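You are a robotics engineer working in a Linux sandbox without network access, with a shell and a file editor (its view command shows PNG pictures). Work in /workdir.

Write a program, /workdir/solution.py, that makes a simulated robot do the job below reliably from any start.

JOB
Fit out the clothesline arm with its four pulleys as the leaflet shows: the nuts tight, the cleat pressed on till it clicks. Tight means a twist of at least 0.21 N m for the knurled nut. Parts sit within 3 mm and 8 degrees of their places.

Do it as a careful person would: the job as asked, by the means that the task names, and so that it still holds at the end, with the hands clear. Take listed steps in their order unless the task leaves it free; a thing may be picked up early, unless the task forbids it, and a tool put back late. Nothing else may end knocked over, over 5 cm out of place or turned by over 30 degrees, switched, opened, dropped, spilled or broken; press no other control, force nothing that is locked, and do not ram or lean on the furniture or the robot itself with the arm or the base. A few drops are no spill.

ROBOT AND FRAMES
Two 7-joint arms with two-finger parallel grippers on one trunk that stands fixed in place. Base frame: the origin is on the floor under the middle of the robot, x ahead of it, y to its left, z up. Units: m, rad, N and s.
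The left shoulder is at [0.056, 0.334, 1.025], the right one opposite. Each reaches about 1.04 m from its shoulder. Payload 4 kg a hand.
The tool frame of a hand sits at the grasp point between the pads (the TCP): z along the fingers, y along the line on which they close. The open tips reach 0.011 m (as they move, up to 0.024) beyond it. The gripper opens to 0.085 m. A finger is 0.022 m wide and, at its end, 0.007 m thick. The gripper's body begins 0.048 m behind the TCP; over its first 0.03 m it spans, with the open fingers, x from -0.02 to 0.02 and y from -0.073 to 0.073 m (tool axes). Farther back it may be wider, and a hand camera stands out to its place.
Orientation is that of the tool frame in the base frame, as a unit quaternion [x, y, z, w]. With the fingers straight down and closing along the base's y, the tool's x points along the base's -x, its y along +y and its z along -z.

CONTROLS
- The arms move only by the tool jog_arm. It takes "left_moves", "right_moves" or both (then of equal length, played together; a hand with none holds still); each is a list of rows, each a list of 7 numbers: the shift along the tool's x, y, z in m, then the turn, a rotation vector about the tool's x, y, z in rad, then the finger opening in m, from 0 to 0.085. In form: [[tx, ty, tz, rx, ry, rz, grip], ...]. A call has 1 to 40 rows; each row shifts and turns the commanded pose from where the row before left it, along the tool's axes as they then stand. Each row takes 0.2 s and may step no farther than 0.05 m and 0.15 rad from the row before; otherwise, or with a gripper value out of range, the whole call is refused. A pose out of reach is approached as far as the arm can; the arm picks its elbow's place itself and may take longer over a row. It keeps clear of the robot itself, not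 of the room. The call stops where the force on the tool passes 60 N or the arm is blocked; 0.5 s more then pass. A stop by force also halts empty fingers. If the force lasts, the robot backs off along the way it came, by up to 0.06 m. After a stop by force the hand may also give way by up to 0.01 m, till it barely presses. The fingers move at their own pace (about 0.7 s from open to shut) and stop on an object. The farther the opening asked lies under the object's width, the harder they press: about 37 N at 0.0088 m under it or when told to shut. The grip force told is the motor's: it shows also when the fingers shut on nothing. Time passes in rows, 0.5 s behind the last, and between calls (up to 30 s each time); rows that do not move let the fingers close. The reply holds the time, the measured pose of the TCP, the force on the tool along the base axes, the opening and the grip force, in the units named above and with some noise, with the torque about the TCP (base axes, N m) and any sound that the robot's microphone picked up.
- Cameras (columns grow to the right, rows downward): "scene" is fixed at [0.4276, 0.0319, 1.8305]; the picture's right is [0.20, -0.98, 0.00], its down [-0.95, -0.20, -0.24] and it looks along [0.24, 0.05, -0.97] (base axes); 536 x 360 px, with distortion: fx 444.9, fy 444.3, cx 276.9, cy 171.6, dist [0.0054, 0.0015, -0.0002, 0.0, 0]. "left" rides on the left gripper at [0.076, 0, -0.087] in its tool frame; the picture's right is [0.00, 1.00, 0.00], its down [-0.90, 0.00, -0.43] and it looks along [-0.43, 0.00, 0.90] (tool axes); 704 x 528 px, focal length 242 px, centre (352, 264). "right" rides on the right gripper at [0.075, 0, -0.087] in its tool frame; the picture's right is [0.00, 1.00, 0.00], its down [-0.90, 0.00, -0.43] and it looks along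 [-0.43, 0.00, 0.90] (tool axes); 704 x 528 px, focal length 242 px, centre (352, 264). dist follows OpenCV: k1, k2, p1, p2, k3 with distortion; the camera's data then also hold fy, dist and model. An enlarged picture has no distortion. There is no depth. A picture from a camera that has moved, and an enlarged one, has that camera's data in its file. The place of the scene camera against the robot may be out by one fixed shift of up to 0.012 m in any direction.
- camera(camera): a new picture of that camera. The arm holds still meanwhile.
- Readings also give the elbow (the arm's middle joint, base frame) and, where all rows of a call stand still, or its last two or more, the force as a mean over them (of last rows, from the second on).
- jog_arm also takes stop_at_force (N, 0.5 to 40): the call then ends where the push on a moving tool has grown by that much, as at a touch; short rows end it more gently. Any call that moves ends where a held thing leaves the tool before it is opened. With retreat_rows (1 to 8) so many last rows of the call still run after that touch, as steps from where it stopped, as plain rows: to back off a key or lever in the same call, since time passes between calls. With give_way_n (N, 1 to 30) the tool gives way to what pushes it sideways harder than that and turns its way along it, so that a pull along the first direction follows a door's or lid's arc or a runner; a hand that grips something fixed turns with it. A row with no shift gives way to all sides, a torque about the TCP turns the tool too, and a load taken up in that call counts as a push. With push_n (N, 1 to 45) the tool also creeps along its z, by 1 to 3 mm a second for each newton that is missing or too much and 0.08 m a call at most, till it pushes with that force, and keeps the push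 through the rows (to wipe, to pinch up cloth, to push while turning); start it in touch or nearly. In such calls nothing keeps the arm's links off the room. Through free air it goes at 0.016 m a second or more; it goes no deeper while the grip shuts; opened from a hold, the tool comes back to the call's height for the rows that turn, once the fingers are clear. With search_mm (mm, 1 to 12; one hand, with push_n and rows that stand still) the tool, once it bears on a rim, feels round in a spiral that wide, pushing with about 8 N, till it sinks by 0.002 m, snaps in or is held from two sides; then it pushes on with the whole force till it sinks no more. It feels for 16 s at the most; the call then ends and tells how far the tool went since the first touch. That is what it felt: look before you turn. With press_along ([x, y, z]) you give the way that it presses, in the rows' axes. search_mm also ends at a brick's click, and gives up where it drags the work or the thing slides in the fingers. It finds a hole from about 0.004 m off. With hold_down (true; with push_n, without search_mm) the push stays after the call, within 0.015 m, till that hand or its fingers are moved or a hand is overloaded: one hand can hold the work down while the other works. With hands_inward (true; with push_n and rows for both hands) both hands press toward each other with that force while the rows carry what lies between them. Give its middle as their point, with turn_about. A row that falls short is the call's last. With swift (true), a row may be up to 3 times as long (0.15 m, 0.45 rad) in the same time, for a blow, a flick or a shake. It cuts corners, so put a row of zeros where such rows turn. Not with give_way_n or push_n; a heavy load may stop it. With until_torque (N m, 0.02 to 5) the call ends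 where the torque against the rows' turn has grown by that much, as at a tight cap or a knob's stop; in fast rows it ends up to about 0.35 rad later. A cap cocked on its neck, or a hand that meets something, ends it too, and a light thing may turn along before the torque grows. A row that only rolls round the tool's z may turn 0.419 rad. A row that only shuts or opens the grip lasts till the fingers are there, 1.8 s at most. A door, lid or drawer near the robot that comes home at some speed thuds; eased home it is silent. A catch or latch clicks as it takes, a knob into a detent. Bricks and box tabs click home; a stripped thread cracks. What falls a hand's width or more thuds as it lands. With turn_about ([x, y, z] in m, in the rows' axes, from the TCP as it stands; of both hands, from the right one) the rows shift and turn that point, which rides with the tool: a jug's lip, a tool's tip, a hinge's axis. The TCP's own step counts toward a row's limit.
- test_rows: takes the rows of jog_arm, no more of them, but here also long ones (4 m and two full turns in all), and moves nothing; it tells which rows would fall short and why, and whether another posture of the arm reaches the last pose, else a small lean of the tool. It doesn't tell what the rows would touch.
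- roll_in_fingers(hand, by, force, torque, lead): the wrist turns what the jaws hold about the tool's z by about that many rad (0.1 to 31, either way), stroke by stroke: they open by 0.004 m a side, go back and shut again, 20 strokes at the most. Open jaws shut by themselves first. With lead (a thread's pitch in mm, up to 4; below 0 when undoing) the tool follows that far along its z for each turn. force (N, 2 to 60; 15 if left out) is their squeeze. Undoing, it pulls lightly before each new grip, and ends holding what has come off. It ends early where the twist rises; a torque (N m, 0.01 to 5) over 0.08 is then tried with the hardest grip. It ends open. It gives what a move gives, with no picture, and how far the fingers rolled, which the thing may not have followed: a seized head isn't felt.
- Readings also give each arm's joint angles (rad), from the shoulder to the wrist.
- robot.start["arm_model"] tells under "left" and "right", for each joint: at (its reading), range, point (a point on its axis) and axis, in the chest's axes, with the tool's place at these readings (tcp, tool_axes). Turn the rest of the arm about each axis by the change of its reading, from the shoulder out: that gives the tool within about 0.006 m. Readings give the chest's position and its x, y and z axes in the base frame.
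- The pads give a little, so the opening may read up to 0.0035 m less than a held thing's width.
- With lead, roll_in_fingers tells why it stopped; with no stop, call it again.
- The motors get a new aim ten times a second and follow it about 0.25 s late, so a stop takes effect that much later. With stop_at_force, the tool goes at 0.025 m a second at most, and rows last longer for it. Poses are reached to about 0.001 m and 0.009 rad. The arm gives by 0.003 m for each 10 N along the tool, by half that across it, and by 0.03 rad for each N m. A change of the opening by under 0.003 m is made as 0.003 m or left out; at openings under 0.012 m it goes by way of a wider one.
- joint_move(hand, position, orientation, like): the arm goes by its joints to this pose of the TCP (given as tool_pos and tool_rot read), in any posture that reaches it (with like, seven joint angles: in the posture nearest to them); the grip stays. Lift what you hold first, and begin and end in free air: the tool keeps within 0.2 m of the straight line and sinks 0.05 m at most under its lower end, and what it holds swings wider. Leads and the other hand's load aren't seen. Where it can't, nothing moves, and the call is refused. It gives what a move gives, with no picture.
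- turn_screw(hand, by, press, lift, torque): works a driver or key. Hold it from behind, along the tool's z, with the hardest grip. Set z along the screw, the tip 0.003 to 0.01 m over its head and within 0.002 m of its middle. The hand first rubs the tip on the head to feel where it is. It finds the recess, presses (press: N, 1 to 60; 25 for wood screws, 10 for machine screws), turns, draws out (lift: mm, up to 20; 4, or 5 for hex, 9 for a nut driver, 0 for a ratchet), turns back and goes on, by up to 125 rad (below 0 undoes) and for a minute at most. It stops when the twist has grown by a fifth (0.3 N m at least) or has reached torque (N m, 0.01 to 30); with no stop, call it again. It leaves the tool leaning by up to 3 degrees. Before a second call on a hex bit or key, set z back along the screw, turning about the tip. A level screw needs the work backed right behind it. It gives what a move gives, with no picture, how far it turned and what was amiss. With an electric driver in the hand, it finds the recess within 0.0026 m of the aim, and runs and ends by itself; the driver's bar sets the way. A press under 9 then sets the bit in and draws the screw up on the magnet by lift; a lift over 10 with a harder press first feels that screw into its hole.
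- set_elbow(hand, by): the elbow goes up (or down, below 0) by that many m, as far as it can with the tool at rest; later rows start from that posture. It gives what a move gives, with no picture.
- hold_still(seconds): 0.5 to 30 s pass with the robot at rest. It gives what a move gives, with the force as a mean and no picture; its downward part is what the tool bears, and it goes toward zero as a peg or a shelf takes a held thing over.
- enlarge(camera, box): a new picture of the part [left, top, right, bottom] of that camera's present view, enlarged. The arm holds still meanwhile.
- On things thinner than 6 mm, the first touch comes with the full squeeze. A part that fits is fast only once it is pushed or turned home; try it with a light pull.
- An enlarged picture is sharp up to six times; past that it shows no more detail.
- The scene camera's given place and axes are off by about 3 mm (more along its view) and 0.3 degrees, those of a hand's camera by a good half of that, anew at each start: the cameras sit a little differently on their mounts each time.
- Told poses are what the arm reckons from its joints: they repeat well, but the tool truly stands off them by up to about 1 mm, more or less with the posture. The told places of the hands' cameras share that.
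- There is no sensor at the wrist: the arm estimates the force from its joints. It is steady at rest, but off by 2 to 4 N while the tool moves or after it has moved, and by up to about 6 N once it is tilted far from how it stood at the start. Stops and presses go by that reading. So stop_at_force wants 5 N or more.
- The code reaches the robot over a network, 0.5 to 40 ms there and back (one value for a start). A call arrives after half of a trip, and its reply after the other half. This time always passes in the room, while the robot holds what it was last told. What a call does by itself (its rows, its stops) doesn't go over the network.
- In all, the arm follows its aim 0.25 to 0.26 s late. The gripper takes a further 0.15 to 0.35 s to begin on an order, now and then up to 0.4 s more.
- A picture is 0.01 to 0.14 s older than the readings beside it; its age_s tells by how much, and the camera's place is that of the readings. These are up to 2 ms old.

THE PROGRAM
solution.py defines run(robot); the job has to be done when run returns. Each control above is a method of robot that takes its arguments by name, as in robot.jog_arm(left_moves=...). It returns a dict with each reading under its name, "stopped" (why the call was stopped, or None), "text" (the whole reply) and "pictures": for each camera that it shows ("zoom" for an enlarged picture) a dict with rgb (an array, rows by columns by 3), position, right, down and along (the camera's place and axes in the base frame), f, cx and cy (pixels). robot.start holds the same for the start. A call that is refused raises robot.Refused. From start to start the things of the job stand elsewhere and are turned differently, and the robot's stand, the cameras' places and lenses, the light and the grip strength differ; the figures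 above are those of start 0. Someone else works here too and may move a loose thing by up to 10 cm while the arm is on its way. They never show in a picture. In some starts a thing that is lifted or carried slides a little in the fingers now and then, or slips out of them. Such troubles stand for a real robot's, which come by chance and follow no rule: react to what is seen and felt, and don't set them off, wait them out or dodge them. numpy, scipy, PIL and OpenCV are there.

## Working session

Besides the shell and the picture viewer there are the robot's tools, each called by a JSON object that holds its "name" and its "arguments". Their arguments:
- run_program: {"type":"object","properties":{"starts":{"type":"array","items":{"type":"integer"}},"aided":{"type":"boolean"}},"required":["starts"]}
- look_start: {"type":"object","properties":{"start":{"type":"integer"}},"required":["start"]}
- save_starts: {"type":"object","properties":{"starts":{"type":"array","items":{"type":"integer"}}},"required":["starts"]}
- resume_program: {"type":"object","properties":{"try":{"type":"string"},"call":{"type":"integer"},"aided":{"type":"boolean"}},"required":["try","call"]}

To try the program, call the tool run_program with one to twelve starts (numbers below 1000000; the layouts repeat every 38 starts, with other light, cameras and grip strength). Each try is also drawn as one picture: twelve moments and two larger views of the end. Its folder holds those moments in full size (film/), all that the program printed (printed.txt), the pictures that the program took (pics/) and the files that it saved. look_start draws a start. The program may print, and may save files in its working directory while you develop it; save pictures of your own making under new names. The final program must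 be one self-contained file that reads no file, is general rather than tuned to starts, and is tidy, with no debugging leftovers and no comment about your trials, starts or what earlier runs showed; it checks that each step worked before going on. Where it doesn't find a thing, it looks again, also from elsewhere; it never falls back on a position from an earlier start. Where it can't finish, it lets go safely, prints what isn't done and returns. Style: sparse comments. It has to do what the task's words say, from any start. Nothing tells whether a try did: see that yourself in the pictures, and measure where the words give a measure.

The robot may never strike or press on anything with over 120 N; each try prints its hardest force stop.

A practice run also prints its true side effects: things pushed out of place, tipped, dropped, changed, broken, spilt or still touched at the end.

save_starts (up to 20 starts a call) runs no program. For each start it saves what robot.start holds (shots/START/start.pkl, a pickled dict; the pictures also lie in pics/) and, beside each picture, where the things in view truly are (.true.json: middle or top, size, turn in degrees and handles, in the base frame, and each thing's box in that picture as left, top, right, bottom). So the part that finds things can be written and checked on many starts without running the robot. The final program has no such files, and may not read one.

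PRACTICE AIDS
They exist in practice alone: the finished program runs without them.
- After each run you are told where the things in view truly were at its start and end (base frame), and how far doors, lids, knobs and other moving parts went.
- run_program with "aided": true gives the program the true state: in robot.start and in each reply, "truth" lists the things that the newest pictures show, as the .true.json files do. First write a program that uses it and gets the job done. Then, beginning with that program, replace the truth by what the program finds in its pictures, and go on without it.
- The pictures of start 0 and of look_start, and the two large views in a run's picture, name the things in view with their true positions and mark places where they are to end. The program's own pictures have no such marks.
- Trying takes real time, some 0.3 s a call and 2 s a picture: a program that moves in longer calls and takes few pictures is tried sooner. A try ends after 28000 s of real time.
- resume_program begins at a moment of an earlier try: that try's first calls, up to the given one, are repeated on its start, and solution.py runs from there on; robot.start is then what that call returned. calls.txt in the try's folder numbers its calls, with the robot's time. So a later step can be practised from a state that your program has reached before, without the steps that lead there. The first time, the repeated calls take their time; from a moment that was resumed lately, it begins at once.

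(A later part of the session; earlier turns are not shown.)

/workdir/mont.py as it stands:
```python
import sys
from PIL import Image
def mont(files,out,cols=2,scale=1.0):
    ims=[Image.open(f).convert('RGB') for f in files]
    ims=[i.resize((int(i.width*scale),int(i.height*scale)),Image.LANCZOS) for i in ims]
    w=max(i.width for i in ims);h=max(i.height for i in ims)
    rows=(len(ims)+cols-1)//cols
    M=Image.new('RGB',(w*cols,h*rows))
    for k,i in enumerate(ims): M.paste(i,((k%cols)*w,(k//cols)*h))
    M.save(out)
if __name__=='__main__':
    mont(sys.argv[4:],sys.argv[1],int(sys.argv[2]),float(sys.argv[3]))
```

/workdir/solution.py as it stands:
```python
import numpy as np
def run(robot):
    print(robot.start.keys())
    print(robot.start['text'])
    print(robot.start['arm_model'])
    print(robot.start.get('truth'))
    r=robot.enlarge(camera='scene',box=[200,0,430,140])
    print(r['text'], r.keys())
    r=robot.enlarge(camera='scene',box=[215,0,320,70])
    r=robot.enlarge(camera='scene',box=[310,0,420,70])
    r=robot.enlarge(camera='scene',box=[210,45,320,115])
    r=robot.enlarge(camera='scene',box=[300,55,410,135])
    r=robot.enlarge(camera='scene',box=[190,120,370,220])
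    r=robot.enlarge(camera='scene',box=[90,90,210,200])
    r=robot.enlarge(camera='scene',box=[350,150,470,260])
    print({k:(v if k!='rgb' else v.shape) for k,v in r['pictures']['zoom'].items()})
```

View /tmp/a.png

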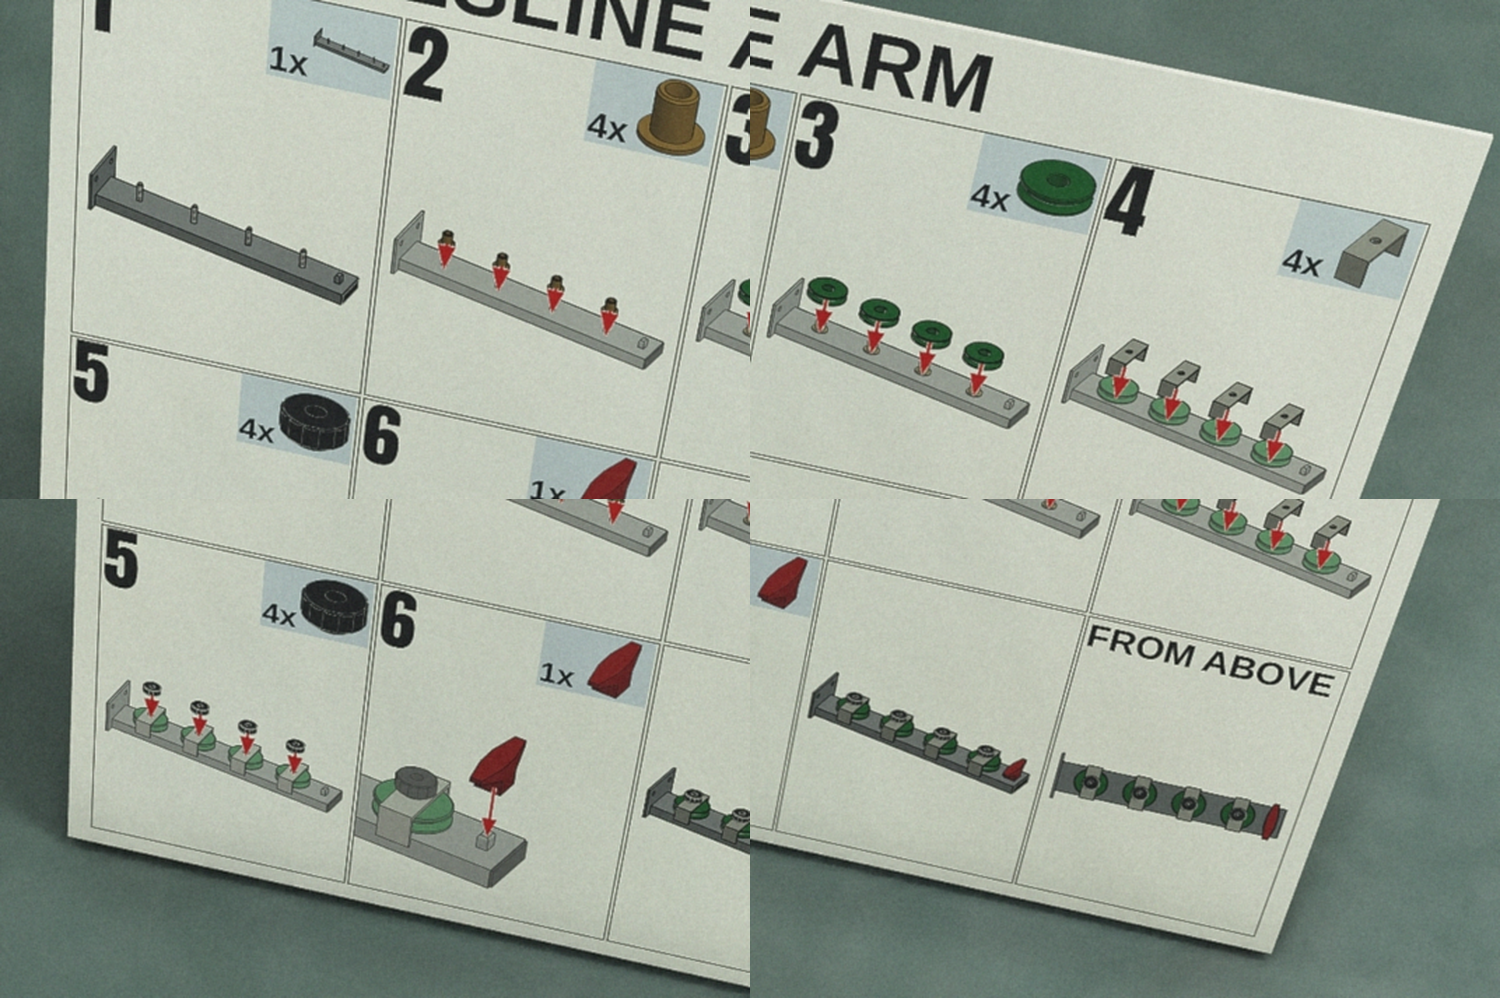

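View /tmp/b.png

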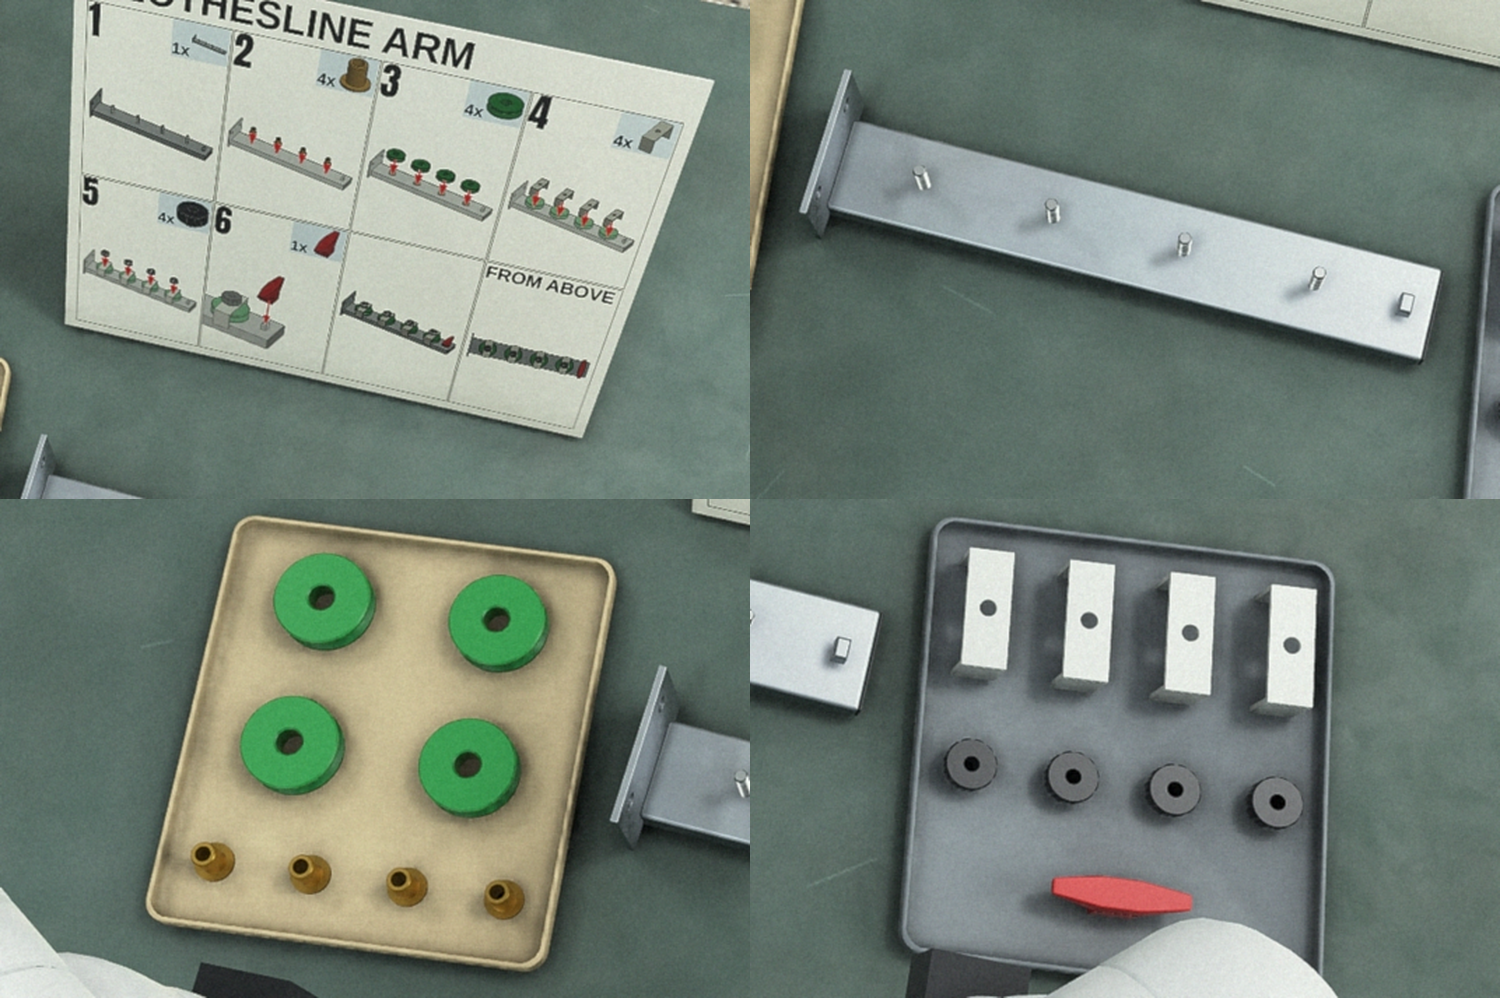

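View /workdir/runs/002_start0/film.png

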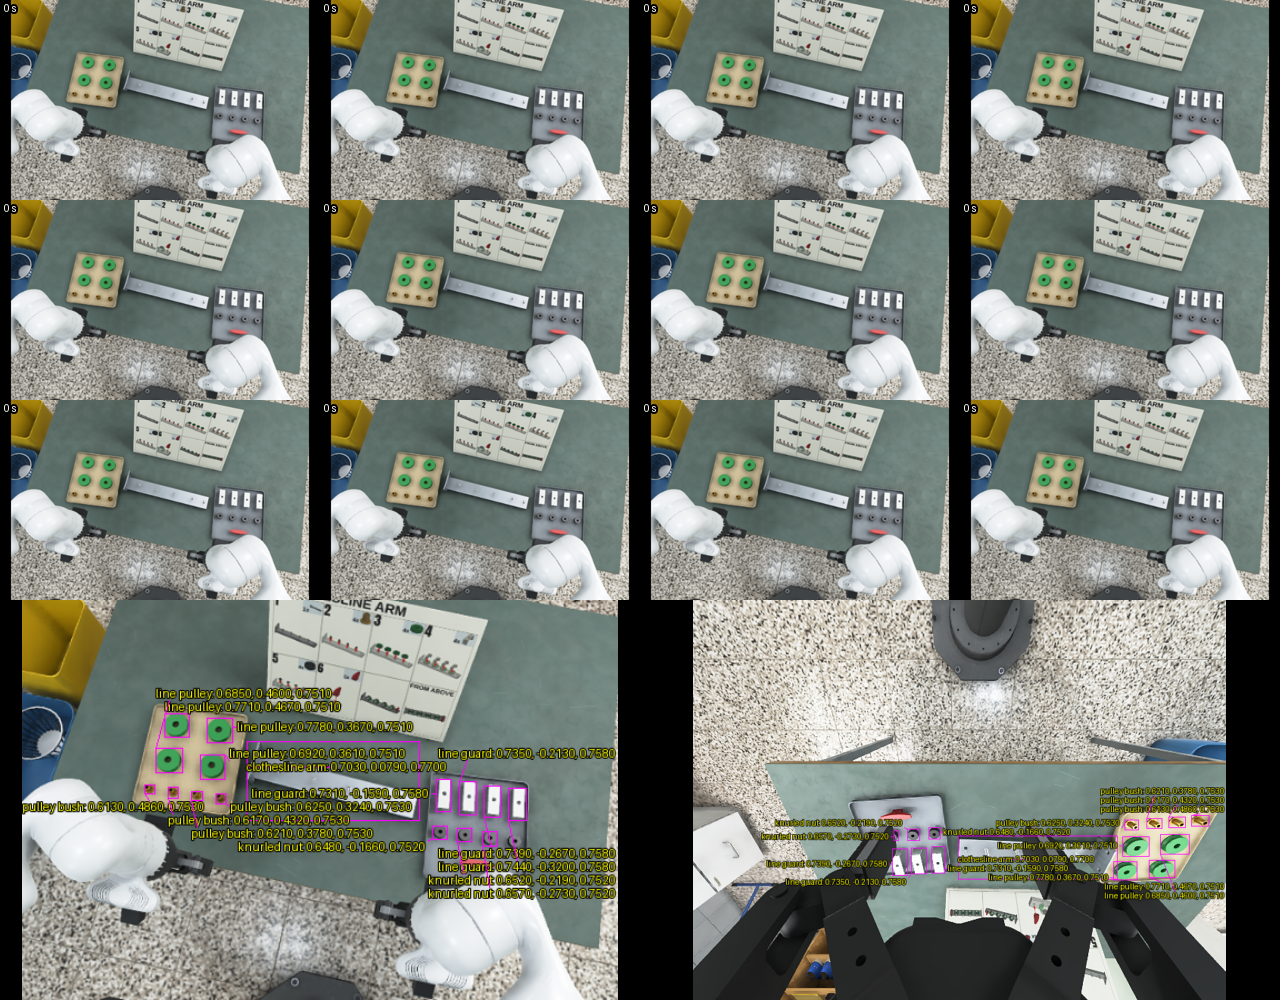

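```bash
cd /workdir; ls shots/0 shots/0/pics; python3 - <<'E'
import pickle,json
from PIL import Image
import numpy as np
ims=[]
for s in range(20):
    d=pickle.load(open(f'shots/{s}/start.pkl','rb'))
    Image.fromarray(d['pictures']['scene']['rgb']).save(f'/tmp/s{s:02d}.png')
    p=d['pictures']['scene']
    print(s,np.round(d['left_tool_pos'],3),np.round(d['right_tool_pos'],3),d['chest position'],p['position'],p['along'],p['f'],p['rgb'].shape, d['pictures']['left']['f'],d['pictures']['right']['f'])
    t=json.load(open(f'shots/{s}/pics/000_scene.true.json'))['things']
    seen=set()
    for o in t:
        if o['name'] not in seen:
            seen.add(o['name']); print('     ',o['name'],o['centre'],o['size'],o['yaw'],o['foot_top_z'])
E
python3 mont.py /tmp/a.png 3 1 /tmp/s0[0-8].png; python3 mont.py /tmp/b.png 3 1 /tmp/s09.png /tmp/s1?.png
```

```text
shots/0:
pics
start.pkl

shots/0/pics:
000_left.json
000_left.png
000_left.true.json
000_right.json
000_right.png
000_right.true.json
000_scene.json
000_scene.png
000_scene.true.json
0 [0.455 0.296 1.024] [ 0.448 -0.103  1.047] [-0.0001, -0.0, 1.0248] [0.4276 0.0319 1.8305] [ 0.2361  0.049  -0.9705] 444.9 (360, 536, 3) 241.7 241.7
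      clothesline arm [0.703, 0.079, 0.77] [0.37, 0.09, 0.06] -93.0 [0.74, 0.8]
      pulley bush [0.613, 0.486, 0.753] [0.022, 0.022, 0.019] -86.0 [0.744, 0.763]
      line pulley [0.771, 0.467, 0.751] [0.054, 0.054, 0.015] -86.0 [0.744, 0.759]
      line guard [0.731, -0.159, 0.758] [0.024, 0.065, 0.029] -85.0 [0.744, 0.773]
      knurled nut [0.648, -0.166, 0.752] [0.028, 0.028, 0.016] -85.0 [0.744, 0.76]
1 [0.524 0.344 1.003] [ 0.446 -0.114  1.075] [-0.0, -0.0001, 1.0249] [0.2164 0.2298 1.7898] [ 0.3305 -0.0365 -0.9431] 430.4 (360, 536, 3) 241.7 241.7
      clothesline arm [0.695, 0.134, 0.77] [0.37, 0.09, 0.06] -99.0 [0.74, 0.8]
      pulley bush [0.513, 0.585, 0.753] [0.022, 0.022, 0.019] -87.0 [0.744, 0.763]
      line pulley [0.671, 0.563, 0.751] [0.054, 0.054, 0.015] -87.0 [0.744, 0.759]
      line guard [0.709, -0.102, 0.758] [0.024, 0.065, 0.029] -90.0 [0.744, 0.773]
      knurled nut [0.626, -0.103, 0.752] [0.028, 0.028, 0.016] -90.0 [0.744, 0.76]
2 [0.422 0.182 1.066] [ 0.431 -0.16   1.066] [-0.0001, 0.0, 1.0247] [0.3632 0.1426 1.8098] [ 0.2363 -0.0598 -0.9698] 450.6 (360, 536, 3) 241.7 241.7
      clothesline arm [0.68, 0.046, 0.77] [0.37, 0.09, 0.06] -86.0 [0.74, 0.8]
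      pulley bush [0.553, 0.454, 0.753] [0.022, 0.022, 0.019] -93.0 [0.744, 0.763]
      line pulley [0.708, 0.416, 0.751] [0.054, 0.054, 0.015] -93.0 [0.744, 0.759]
      line guard [0.729, -0.214, 0.758] [0.024, 0.065, 0.029] -94.0 [0.744, 0.773]
      knurled nut [0.646, -0.208, 0.752] [0.028, 0.028, 0.016] -94.0 [0.744, 0.76]
3 [0.422 0.182 1.081] [ 0.5   -0.215  1.026] [0.0001, -0.0, 1.0247] [0.3559 0.1334 1.7951] [ 0.2621 -0.0422 -0.9641] 438.8 (360, 536, 3) 241.7 241.7
      clothesline arm [0.755, 0.056, 0.77] [0.37, 0.09, 0.06] -90.0 [0.74, 0.8]
      pulley bush [0.617, 0.456, 0.753] [0.022, 0.022, 0.019] -86.0 [0.744, 0.763]
      line pulley [0.775, 0.435, 0.751] [0.054, 0.054, 0.015] -86.0 [0.744, 0.759]
      line guard [0.779, -0.207, 0.758] [0.024, 0.065, 0.029] -95.0 [0.744, 0.773]
      knurled nut [0.696, -0.2, 0.752] [0.028, 0.028, 0.016] -95.0 [0.744, 0.76]
4 [0.481 0.252 1.07 ] [ 0.526 -0.136  0.988] [0.0001, 0.0, 1.0248] [0.0362 0.6685 1.2757] [ 0.6518 -0.5657 -0.5052] 501.8 (360, 536, 3) 241.7 241.7
      clothesline arm [0.679, 0.052, 0.77] [0.37, 0.09, 0.06] -93.0 [0.74, 0.8]
      pulley bush [0.553, 0.451, 0.753] [0.022, 0.022, 0.019] -90.0 [0.744, 0.763]
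      line pulley [0.709, 0.42, 0.751] [0.054, 0.054, 0.015] -90.0 [0.744, 0.759]
      line guard [0.723, -0.211, 0.758] [0.024, 0.065, 0.029] -92.0 [0.744, 0.773]
      knurled nut [0.64, -0.209, 0.752] [0.028, 0.028, 0.016] -92.0 [0.744, 0.76]
5 [0.516 0.357 1.038] [ 0.444 -0.607  1.047] [0.0, 0.0003, 1.0247] [ 0.2846 -0.0512  1.9142] [ 0.343   0.0985 -0.9342] 501.8 (360, 536, 3) 241.7 241.7
      clothesline arm [0.661, 0.102, 0.77] [0.37, 0.09, 0.06] -87.0 [0.74, 0.8]
      pulley bush [0.527, 0.502, 0.753] [0.022, 0.022, 0.019] -90.0 [0.744, 0.763]
      line pulley [0.682, 0.47, 0.751] [0.054, 0.054, 0.015] -90.0 [0.744, 0.759]
      line guard [0.715, -0.143, 0.758] [0.024, 0.065, 0.029] -78.0 [0.744, 0.773]
      knurled nut [0.634, -0.16, 0.752] [0.028, 0.028, 0.016] -78.0 [0.744, 0.76]
6 [0.481 0.252 1.038] [ 0.506 -0.197  1.032] [0.0, 0.0001, 1.0247] [-0.0397  1.1666  1.1753] [ 0.5034 -0.8259 -0.2541] 501.8 (360, 536, 3) 241.7 241.7
      clothesline arm [0.651, 0.085, 0.77] [0.37, 0.09, 0.06] -74.0 [0.74, 0.8]
      pulley bush [0.522, 0.496, 0.753] [0.022, 0.022, 0.019] -90.0 [0.744, 0.763]
      line pulley [0.678, 0.466, 0.751] [0.054, 0.054, 0.015] -90.0 [0.744, 0.759]
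      line guard [0.647, -0.157, 0.758] [0.024, 0.065, 0.029] -90.0 [0.744, 0.773]
      knurled nut [0.564, -0.157, 0.752] [0.028, 0.028, 0.016] -90.0 [0.744, 0.76]
7 [0.474 0.265 1.048] [ 0.432 -0.157  1.09 ] [-0.0001, 0.0, 1.0247] [0.0262 0.8497 1.0879] [ 0.5887 -0.7628 -0.2675] 501.8 (360, 536, 3) 241.7 241.7
      clothesline arm [0.601, 0.088, 0.77] [0.37, 0.09, 0.06] -80.0 [0.74, 0.8]
      pulley bush [0.48, 0.497, 0.753] [0.022, 0.022, 0.019] -86.0 [0.744, 0.763]
      line pulley [0.638, 0.477, 0.751] [0.054, 0.054, 0.015] -86.0 [0.744, 0.759]
      line guard [0.6, -0.159, 0.758] [0.024, 0.065, 0.029] -90.0 [0.744, 0.773]
      knurled nut [0.517, -0.159, 0.752] [0.028, 0.028, 0.016] -90.0 [0.744, 0.76]
8 [0.458 0.292 1.068] [ 0.456 -0.054  0.991] [-0.0001, 0.0, 1.0249] [0.1491 0.9893 1.0701] [ 0.4447 -0.8599 -0.2507] 501.8 (360, 536, 3) 241.7 241.7
      clothesline arm [0.593, 0.145, 0.77] [0.37, 0.09, 0.06] -85.0 [0.74, 0.8]
      pulley bush [0.464, 0.551, 0.753] [0.022, 0.022, 0.019] -89.0 [0.744, 0.763]
      line pulley [0.62, 0.521, 0.751] [0.054, 0.054, 0.015] -89.0 [0.744, 0.759]
      line guard [0.6, -0.109, 0.758] [0.024, 0.065, 0.029] -90.0 [0.744, 0.773]
      knurled nut [0.517, -0.109, 0.752] [0.028, 0.028, 0.016] -90.0 [0.744, 0.76]
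9 [0.485 0.244 0.992] [ 0.441 -0.613  1.044] [0.0001, -0.0, 1.0247] [0.009  0.5893 2.0041] [ 0.3922 -0.4066 -0.8251] 501.8 (360, 536, 3) 241.7 241.7
      clothesline arm [0.739, 0.099, 0.77] [0.37, 0.09, 0.06] -77.0 [0.74, 0.8]
      pulley bush [0.597, 0.506, 0.753] [0.022, 0.022, 0.019] -92.0 [0.744, 0.763]
      line pulley [0.752, 0.47, 0.751] [0.054, 0.054, 0.015] -92.0 [0.744, 0.759]
      line guard [0.75, -0.159, 0.758] [0.024, 0.065, 0.029] -90.0 [0.744, 0.773]
      knurled nut [0.667, -0.159, 0.752] [0.028, 0.028, 0.016] -90.0 [0.744, 0.76]
10 [0.451 0.304 1.049] [ 0.51  -0.188  1.051] [0.0001, 0.0001, 1.0247] [-0.0517  0.7827  1.2243] [ 0.6377 -0.6196 -0.4576] 501.8 (360, 536, 3) 241.7 241.7
      clothesline arm [0.557, 0.084, 0.77] [0.37, 0.09, 0.06] -98.0 [0.74, 0.8]
      pulley bush [0.468, 0.503, 0.753] [0.022, 0.022, 0.019] -89.0 [0.744, 0.763]
      line pulley [0.625, 0.476, 0.751] [0.054, 0.054, 0.015] -89.0 [0.744, 0.759]
      line guard [0.6, -0.159, 0.758] [0.024, 0.065, 0.029] -90.0 [0.744, 0.773]
      knurled nut [0.517, -0.159, 0.752] [0.028, 0.028, 0.016] -90.0 [0.744, 0.76]
11 [0.505 0.2   0.998] [ 0.497 -0.218  1.004] [-0.0, 0.0001, 1.025] [-0.0491  0.7624  1.0805] [ 0.6555 -0.7008 -0.2815] 501.8 (360, 536, 3) 241.7 241.7
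      clothesline arm [0.572, -0.001, 0.77] [0.37, 0.09, 0.06] -85.0 [0.74, 0.8]
      pulley bush [0.421, 0.429, 0.753] [0.022, 0.022, 0.019] -90.0 [0.744, 0.763]
      line pulley [0.577, 0.398, 0.751] [0.054, 0.054, 0.015] -90.0 [0.744, 0.759]
      line guard [0.626, -0.26, 0.758] [0.024, 0.065, 0.029] -95.0 [0.744, 0.773]
      knurled nut [0.543, -0.253, 0.752] [0.028, 0.028, 0.016] -95.0 [0.744, 0.76]
12 [0.438 0.142 1.057] [ 0.51  -0.19   1.018] [-0.0, -0.0, 1.0247] [0.3493 1.0826 1.5563] [ 0.1499 -0.8177 -0.5559] 501.8 (360, 536, 3) 241.7 241.7
      clothesline arm [0.619, 0.007, 0.77] [0.37, 0.09, 0.06] -89.0 [0.74, 0.8]
      pulley bush [0.521, 0.403, 0.753] [0.022, 0.022, 0.019] -86.0 [0.744, 0.763]
      line pulley [0.679, 0.384, 0.751] [0.054, 0.054, 0.015] -86.0 [0.744, 0.759]
      line guard [0.666, -0.256, 0.758] [0.024, 0.065, 0.029] -92.0 [0.744, 0.773]
      knurled nut [0.583, -0.253, 0.752] [0.028, 0.028, 0.016] -92.0 [0.744, 0.76]
13 [0.412 0.204 1.085] [ 0.488 -0.24   1.017] [0.0, 0.0, 1.0248] [0.403  0.174  1.8266] [ 0.2097 -0.0726 -0.9751] 431.4 (360, 536, 3) 241.7 241.7
      clothesline arm [0.664, 0.036, 0.77] [0.37, 0.09, 0.06] -96.0 [0.74, 0.8]
      pulley bush [0.574, 0.442, 0.753] [0.022, 0.022, 0.019] -81.0 [0.744, 0.763]
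      line pulley [0.733, 0.436, 0.751] [0.054, 0.054, 0.015] -81.0 [0.744, 0.759]
      line guard [0.695, -0.201, 0.758] [0.024, 0.065, 0.029] -86.0 [0.744, 0.773]
      knurled nut [0.612, -0.206, 0.752] [0.028, 0.028, 0.016] -86.0 [0.744, 0.76]
14 [0.492 0.389 1.085] [ 0.442 -0.126  1.078] [-0.0, -0.0002, 1.0246] [0.359  0.0868 1.82  ] [ 0.2601  0.0113 -0.9655] 497.3 (360, 536, 3) 241.7 241.7
      clothesline arm [0.625, 0.132, 0.77] [0.37, 0.09, 0.06] -87.0 [0.74, 0.8]
      pulley bush [0.512, 0.56, 0.753] [0.022, 0.022, 0.019] -91.0 [0.744, 0.763]
      line pulley [0.668, 0.526, 0.751] [0.054, 0.054, 0.015] -91.0 [0.744, 0.759]
      line guard [0.648, -0.105, 0.758] [0.024, 0.065, 0.029] -86.0 [0.744, 0.773]
      knurled nut [0.565, -0.11, 0.752] [0.028, 0.028, 0.016] -86.0 [0.744, 0.76]
15 [0.501 0.211 1.034] [ 0.526 -0.342  1.008] [0.0, 0.0001, 1.0249] [ 0.1783 -0.7837  1.2335] [ 0.5075  0.7469 -0.4297] 449.2 (360, 536, 3) 241.7 241.7
      clothesline arm [0.745, -0.056, 0.77] [0.37, 0.09, 0.06] -89.0 [0.74, 0.8]
      pulley bush [0.588, 0.377, 0.753] [0.022, 0.022, 0.019] -100.0 [0.744, 0.763]
      line pulley [0.736, 0.319, 0.751] [0.054, 0.054, 0.015] -100.0 [0.744, 0.759]
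      line guard [0.758, -0.294, 0.758] [0.024, 0.065, 0.029] -83.0 [0.744, 0.773]
      knurled nut [0.676, -0.303, 0.752] [0.028, 0.028, 0.016] -83.0 [0.744, 0.76]
16 [0.516 0.356 1.005] [ 0.523 -0.147  0.989] [0.0001, 0.0, 1.0251] [ 0.4207 -0.6446  1.9607] [ 0.1401  0.5274 -0.838 ] 462.2 (360, 536, 3) 241.7 241.7
      clothesline arm [0.7, 0.102, 0.77] [0.37, 0.09, 0.06] -97.0 [0.74, 0.8]
      pulley bush [0.546, 0.499, 0.753] [0.022, 0.022, 0.019] -89.0 [0.744, 0.763]
      line pulley [0.703, 0.471, 0.751] [0.054, 0.054, 0.015] -89.0 [0.744, 0.759]
      line guard [0.694, -0.146, 0.758] [0.024, 0.065, 0.029] -90.0 [0.744, 0.773]
      knurled nut [0.611, -0.147, 0.752] [0.028, 0.028, 0.016] -90.0 [0.744, 0.76]
17 [0.534 0.104 1.019] [ 0.496 -0.354  1.063] [-0.0001, 0.0, 1.0247] [0.216  0.0563 1.7927] [ 0.2616 -0.1008 -0.9599] 388.0 (360, 536, 3) 241.7 241.7
      clothesline arm [0.57, -0.066, 0.77] [0.37, 0.09, 0.06] -91.0 [0.74, 0.8]
      pulley bush [0.464, 0.339, 0.753] [0.022, 0.022, 0.019] -87.0 [0.744, 0.763]
      line pulley [0.621, 0.317, 0.751] [0.054, 0.054, 0.015] -87.0 [0.744, 0.759]
      line guard [0.6, -0.309, 0.758] [0.024, 0.065, 0.029] -90.0 [0.744, 0.773]
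      knurled nut [0.517, -0.309, 0.752] [0.028, 0.028, 0.016] -90.0 [0.744, 0.76]
18 [0.506 0.199 1.054] [ 0.495 -0.224  1.   ] [-0.0001, -0.0, 1.0248] [ 0.4304 -0.2802  1.7947] [ 0.1944  0.2157 -0.9569] 361.3 (360, 536, 3) 241.7 241.7
      clothesline arm [0.721, -0.074, 0.77] [0.37, 0.09, 0.06] -84.0 [0.74, 0.8]
      pulley bush [0.616, 0.339, 0.753] [0.022, 0.022, 0.019] -84.0 [0.744, 0.763]
      line pulley [0.774, 0.323, 0.751] [0.054, 0.054, 0.015] -84.0 [0.744, 0.759]
      line guard [0.75, -0.309, 0.758] [0.024, 0.065, 0.029] -90.0 [0.744, 0.773]
      knurled nut [0.667, -0.309, 0.752] [0.028, 0.028, 0.016] -90.0 [0.744, 0.76]
19 [0.494 0.226 1.011] [ 0.532 -0.266  0.999] [0.0003, 0.0001, 1.0248] [ 0.4334 -0.0615  1.8173] [ 0.2214  0.0857 -0.9714] 437.7 (360, 536, 3) 241.7 241.7
      clothesline arm [0.715, 0.037, 0.77] [0.37, 0.09, 0.06] -82.0 [0.74, 0.8]
      pulley bush [0.626, 0.438, 0.753] [0.022, 0.022, 0.019] -82.0 [0.744, 0.763]
      line pulley [0.785, 0.429, 0.751] [0.054, 0.054, 0.015] -82.0 [0.744, 0.759]
      line guard [0.75, -0.209, 0.758] [0.024, 0.065, 0.029] -90.0 [0.744, 0.773]
      knurled nut [0.667, -0.209, 0.752] [0.028, 0.028, 0.016] -90.0 [0.744, 0.76]
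```

View /tmp/a.png

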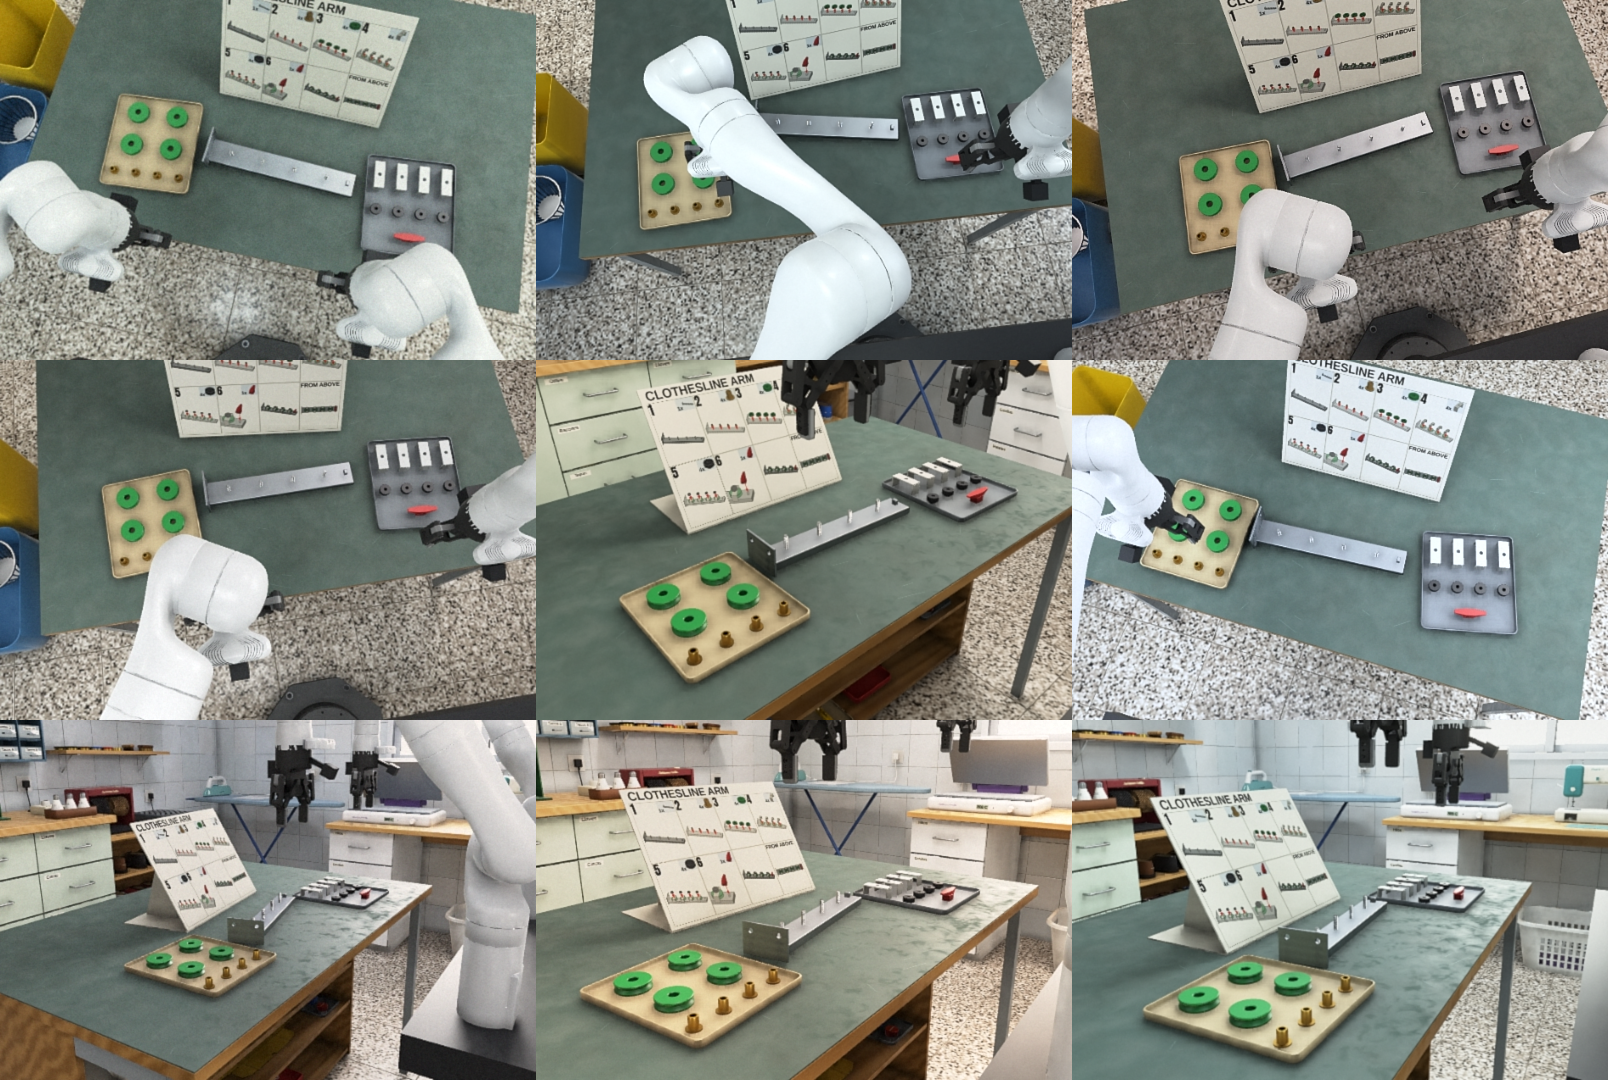

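View /tmp/b.png

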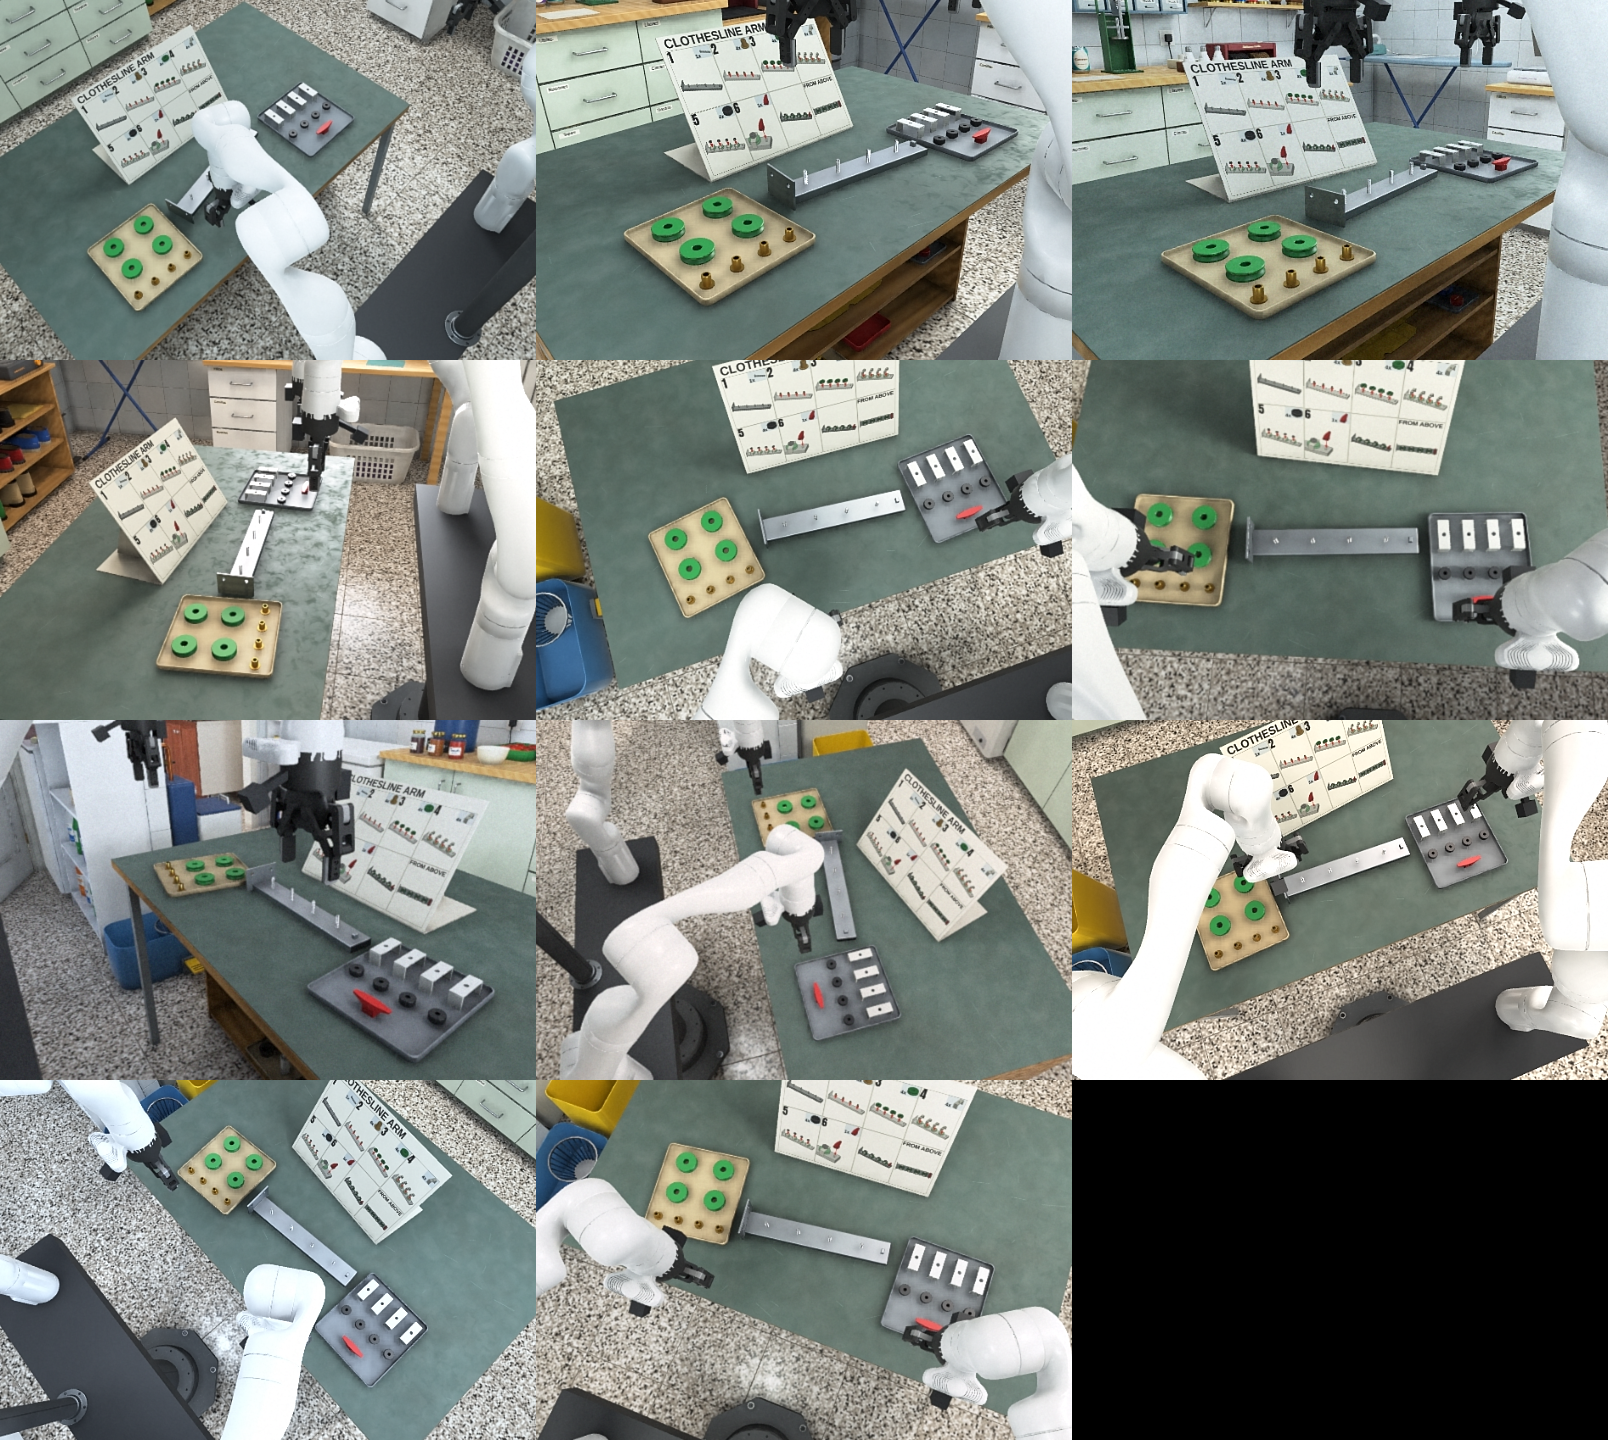

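```bash
mkdir -p /workdir/dev; cd /workdir; cat > dev/base0.py <<'E'
import numpy as np, pickle
from scipy.spatial.transform import Rotation as Rot
R0=np.diag([-1.,1,-1])
def down(yaw=0,tilt=0):
    return Rot.from_euler('z',yaw).as_matrix()@R0@Rot.from_euler('y',tilt).as_matrix()
class H:
    def __init__(s,robot,side):
        s.r=robot;s.side=side;s.g=0.085;s.upd(robot.start)
        s.g=min(0.085,s.w)
    def upd(s,r):
        s.last=r
        s.p=np.array(r[s.side+'_tool_pos']);s.R=Rot.from_quat(r[s.side+'_tool_rot']).as_matrix()
        s.w=r[s.side+'_grip_width'];s.f=np.array(r[s.side+'_ft_force'])
    def rows(s,p,R,step=0.04,g=None,p0=None,Ra=None):
        p0=s.p if p0 is None else p0;Ra=s.R if Ra is None else Ra
        g=s.g if g is None else g
        rv=Rot.from_matrix(Ra.T@R).as_rotvec();d=np.array(p)-p0
        n=max(1,int(np.ceil(max(np.linalg.norm(d)/step,np.linalg.norm(rv)/0.14))))
        out=[];Rc=Ra
        for i in range(n):
            out.append([*(Rc.T@d/n),*(rv/n),g]);Rc=Rc@Rot.from_rotvec(rv/n).as_matrix()
        return [[float(v) for v in r] for r in out]
    def jog(s,rows,**k):
        for i in range(0,len(rows),40):
            r=s.r.jog_arm(**{s.side+'_moves':rows[i:i+40]},**k);s.upd(r)
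        s.g=rows[-1][6]
        return r
    def go(s,p,R=None,step=0.04,g=None,**k):
        R=s.R if R is None else R
        r=s.jog(s.rows(p,R,step,g),**k)
        print(s.side,'go',np.round(p,4),'err mm',np.round((s.p-p)*1e3,2),'rot',np.round(Rot.from_matrix(s.R@R.T).as_rotvec(),4),'F',s.f,'w',s.w,r['stopped'],r['clock'],list(r['pictures']))
        return r
    def grip(s,g):
        r=s.jog([[0,0,0,0,0,0,g]]);print(s.side,'grip',g,s.w,r[s.side+'_gripper_force'],s.f,r['clock']);return r
    def zoom(s,P,half):
        c=s.r.camera(camera=s.side)['pictures'][s.side]
        d=np.array(P)-c['position'];z=d@c['along']
        u=c['cx']+c['f']*(d@c['right'])/z;v=c['cy']+c['f']*(d@c['down'])/z
        h=half*c['f']/z
        box=[max(0,int(u-h*4/3)),max(0,int(v-h)),min(704,int(u+h*4/3)),min(528,int(v+h))]
        return s.r.enlarge(camera=s.side,box=box)
E
cat > dev/e1.py <<'E'
def run(robot):
    L=H(robot,'left');R=H(robot,'right')
    r=L.go([0.62,0.38,0.87],down(0));print(r['text'])
    L.zoom([0.621,0.378,0.753],0.03)
    L.zoom([0.692,0.361,0.753],0.04)
    L.go([0.67,0.38,0.80],down(0,-0.9))
    L.zoom([0.692,0.361,0.753],0.04)
    L.go([0.60,0.38,0.80],down(0,-0.9))
    L.zoom([0.621,0.378,0.753],0.02)
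    L.go([0.60,0.38,0.87],down(0))
    L.go([0.70,0.17,0.87],down(0))
    L.zoom([0.707,0.20,0.77],0.06)
    L.go([0.66,0.17,0.81],down(0,-0.9))
    L.zoom([0.707,0.21,0.77],0.04)
    L.go([0.60,0.38,0.9],down(0))
    R.go([0.66,-0.22,0.87],down(0))
    R.zoom([0.652,-0.219,0.752],0.025)
    R.zoom([0.735,-0.213,0.758],0.045)
    R.go([0.60,-0.24,0.87],down(0))
    R.zoom([0.59,-0.25,0.76],0.035)
    R.go([0.56,-0.25,0.81],down(0,-0.9))
    R.zoom([0.59,-0.25,0.76],0.035)
    R.go([0.70,-0.06,0.87],down(0))
    R.zoom([0.695,-0.07,0.765],0.035)
    R.go([0.66,-0.06,0.81],down(0,-0.9))
    R.zoom([0.695,-0.07,0.765],0.035)
E
cat dev/base0.py dev/e1.py > solution.py; python3 - <<'E'
import sys;sys.path.insert(0,'/workdir/dev')
from base0 import *
print(down(0,-0.9), down(0,0.9))
E
```

```text
[[-0.62160997  0.          0.78332691]
 [ 0.          1.          0.        ]
 [-0.78332691  0.         -0.62160997]] [[-0.62160997  0.         -0.78332691]
 [ 0.          1.          0.        ]
 [ 0.78332691  0.         -0.62160997]]
```

```bash
cd /workdir; sed -i 's/0\.80\],down(0,-0.9)/0.81],down(0,-0.8)/; s/0\.81\],down(0,-0.9)/0.82],down(0,-0.8)/' dev/e1.py; cat dev/base0.py dev/e1.py > solution.py
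```

```text
(no output)
```

{"name": "run_program", "arguments": {"starts": [0], "aided": true}}

```text
start 0: the program ran to its end; ended at 33 s after 36 calls; force stops 0; side effects: none; picture: runs/003_start0/film.png
truly, at the start (base frame, m): clothesline arm middle [0.703, 0.079, 0.77], turned -93.0 degrees; pulley bush middle [0.613, 0.486, 0.753], turned -86.0 degrees; line pulley middle [0.771, 0.467, 0.751], turned -86.0 degrees; line guard middle [0.731, -0.159, 0.758], turned -85.0 degrees; pulley bush middle [0.617, 0.432, 0.753], turned -86.0 degrees; line pulley middle [0.778, 0.367, 0.751], turned -86.0 degrees; line guard middle [0.735, -0.213, 0.758], turned -85.0 degrees; pulley bush middle [0.621, 0.378, 0.753], turned -86.0 degrees; line pulley middle [0.685, 0.46, 0.751], turned -86.0 degrees; line guard middle [0.739, -0.267, 0.758], turned -85.0 degrees; pulley bush middle [0.625, 0.324, 0.753], turned -86.0 degrees; line pulley middle [0.692, 0.361, 0.751], turned -86.0 degrees; line guard middle [0.744, -0.32, 0.758], turned -85.0 degrees; knurled nut middle [0.648, -0.166, 0.752], turned -85.0 degrees; knurled nut middle [0.652, -0.219, 0.752], turned -85.0 degrees; knurled nut middle [0.657, -0.273, 0.752], turned -85.0 degrees
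truly, at the end (base frame, m): clothesline arm middle [0.703, 0.079, 0.77], turned -93.0 degrees; line pulley middle [0.771, 0.467, 0.751], turned -86.0 degrees; line guard middle [0.731, -0.159, 0.758], turned -85.0 degrees; pulley bush middle [0.617, 0.432, 0.753], turned -86.0 degrees; line pulley middle [0.778, 0.367, 0.751], turned -86.0 degrees; line guard middle [0.735, -0.213, 0.758], turned -85.0 degrees; pulley bush middle [0.621, 0.378, 0.753], turned -86.0 degrees; line pulley middle [0.685, 0.46, 0.751], turned -86.0 degrees; line guard middle [0.739, -0.267, 0.758], turned -85.0 degrees; pulley bush middle [0.625, 0.324, 0.753], turned -86.0 degrees; line pulley middle [0.692, 0.361, 0.751], turned -86.0 degrees; line guard middle [0.744, -0.32, 0.758], turned -85.0 degrees; knurled nut middle [0.648, -0.166, 0.752], turned -85.0 degrees; knurled nut middle [0.652, -0.219, 0.752], turned -85.0 degrees; knurled nut middle [0.657, -0.273, 0.752], turned -85.0 degrees; knurled nut middle [0.661, -0.327, 0.752], turned -85.0 degrees
left go [0.62 0.38 0.87] err mm [ 0.   0.5 -0.1] rot [0. 0. 0.] F [-2.3 -2.2 -1.1] w 0.0853 None 2.7 []
clock: 2.7
left_tool_pos: [0.62, 0.3805, 0.8699]
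left_tool_rot: [0.0, 1.0, 0.0, 0.0]
left_ft_force: [-2.3, -2.2, -1.1]
left_ft_torque: [0.43, -0.24, 0.04]
left_grip_width: 0.0853
left_gripper_force: 0.0
left_joint angles: [-0.548, 0.976, -0.991, 1.302, 0.808, 1.279, 2.69]
left_elbow: [0.3501, 0.5171, 1.265]
right_tool_pos: [0.4479, -0.103, 1.0465]
right_tool_rot: [0.0, 1.0, 0.0, 0.0]
right_ft_force: [1.3, -0.7, -1.0]
right_ft_torque: [0.12, 0.15, 0.04]
right_grip_width: 0.0853
right_gripper_force: 0.1
right_joint angles: [0.162, 0.398, -0.548, 1.421, 0.208, 1.381, 2.428]
right_elbow: [0.2191, -0.3101, 1.4139]
left joints allow a turn about the tool's z of: [0.524, -6.283]
chest position: [-0.0001, -0.0, 1.0248]
chest axes: [[1.0, 0.0, 0.0], [0.0, 1.0, 0.0], [0.0, 0.0, 1.0]]
left go [0.67 0.38 0.81] err mm [-0.2 -0.6  0.5] rot [ 0.0016  0.0026 -0.0037] F [-1.8 -2.3  0. ] w 0.0853 None 6.0 []
left go [0.6  0.38 0.81] err mm [-0.1  0.1  0.1] rot [ 0.0021 -0.0056  0.0052] F [-0.5 -1.7 -0.7] w 0.0853 None 7.0 []
left go [0.6  0.38 0.87] err mm [-0.1 -0.8 -0.7] rot [-0.006  0.    -0.004] F [-0.2 -1.4 -0.1] w 0.0853 None 9.7 []
left go [0.7  0.17 0.87] err mm [ 0.9  2.2 -0.9] rot [0.    0.008 0.006] F [-2.3 -2.4 -0.4] w 0.0853 None 12.3 []
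left go [0.66 0.17 0.82] err mm [0.4 0.5 0.3] rot [ 0.0026 -0.0037 -0.0011] F [-2.8 -2.  -0.2] w 0.0853 None 14.8 []
left go [0.6  0.38 0.9 ] err mm [ 1.3 -1.5  0.1] rot [ 0.002 -0.004 -0.006] F [ 0.1 -1.6  0. ] w 0.0853 None 18.2 []
right go [ 0.66 -0.22  0.87] err mm [0.8 1.4 1.2] rot [0. 0. 0.] F [ 0.1 -1.3 -1. ] w 0.0853 None 21.1 []
right go [ 0.6  -0.24  0.87] err mm [-0.5 -0.3 -2.2] rot [0. 0. 0.] F [-0.9  0.4 -1.6] w 0.0853 None 22.9 []
right go [ 0.56 -0.25  0.82] err mm [ 0.3 -0.2  0.9] rot [0.0047 0.0033 0.0042] F [-2.2 -0.8 -1.1] w 0.0853 None 25.9 []
right go [ 0.7  -0.06  0.87] err mm [-0.3 -1.5 -1.5] rot [-0.004 -0.004 -0.006] F [ 0.1 -0.3 -0.8] w 0.0853 None 29.9 []
right go [ 0.66 -0.06  0.82] err mm [-0.4  0.1  1.7] rot [0.     0.0033 0.    ] F [-0.9 -2.  -0.1] w 0.0853 None 32.4 []
```

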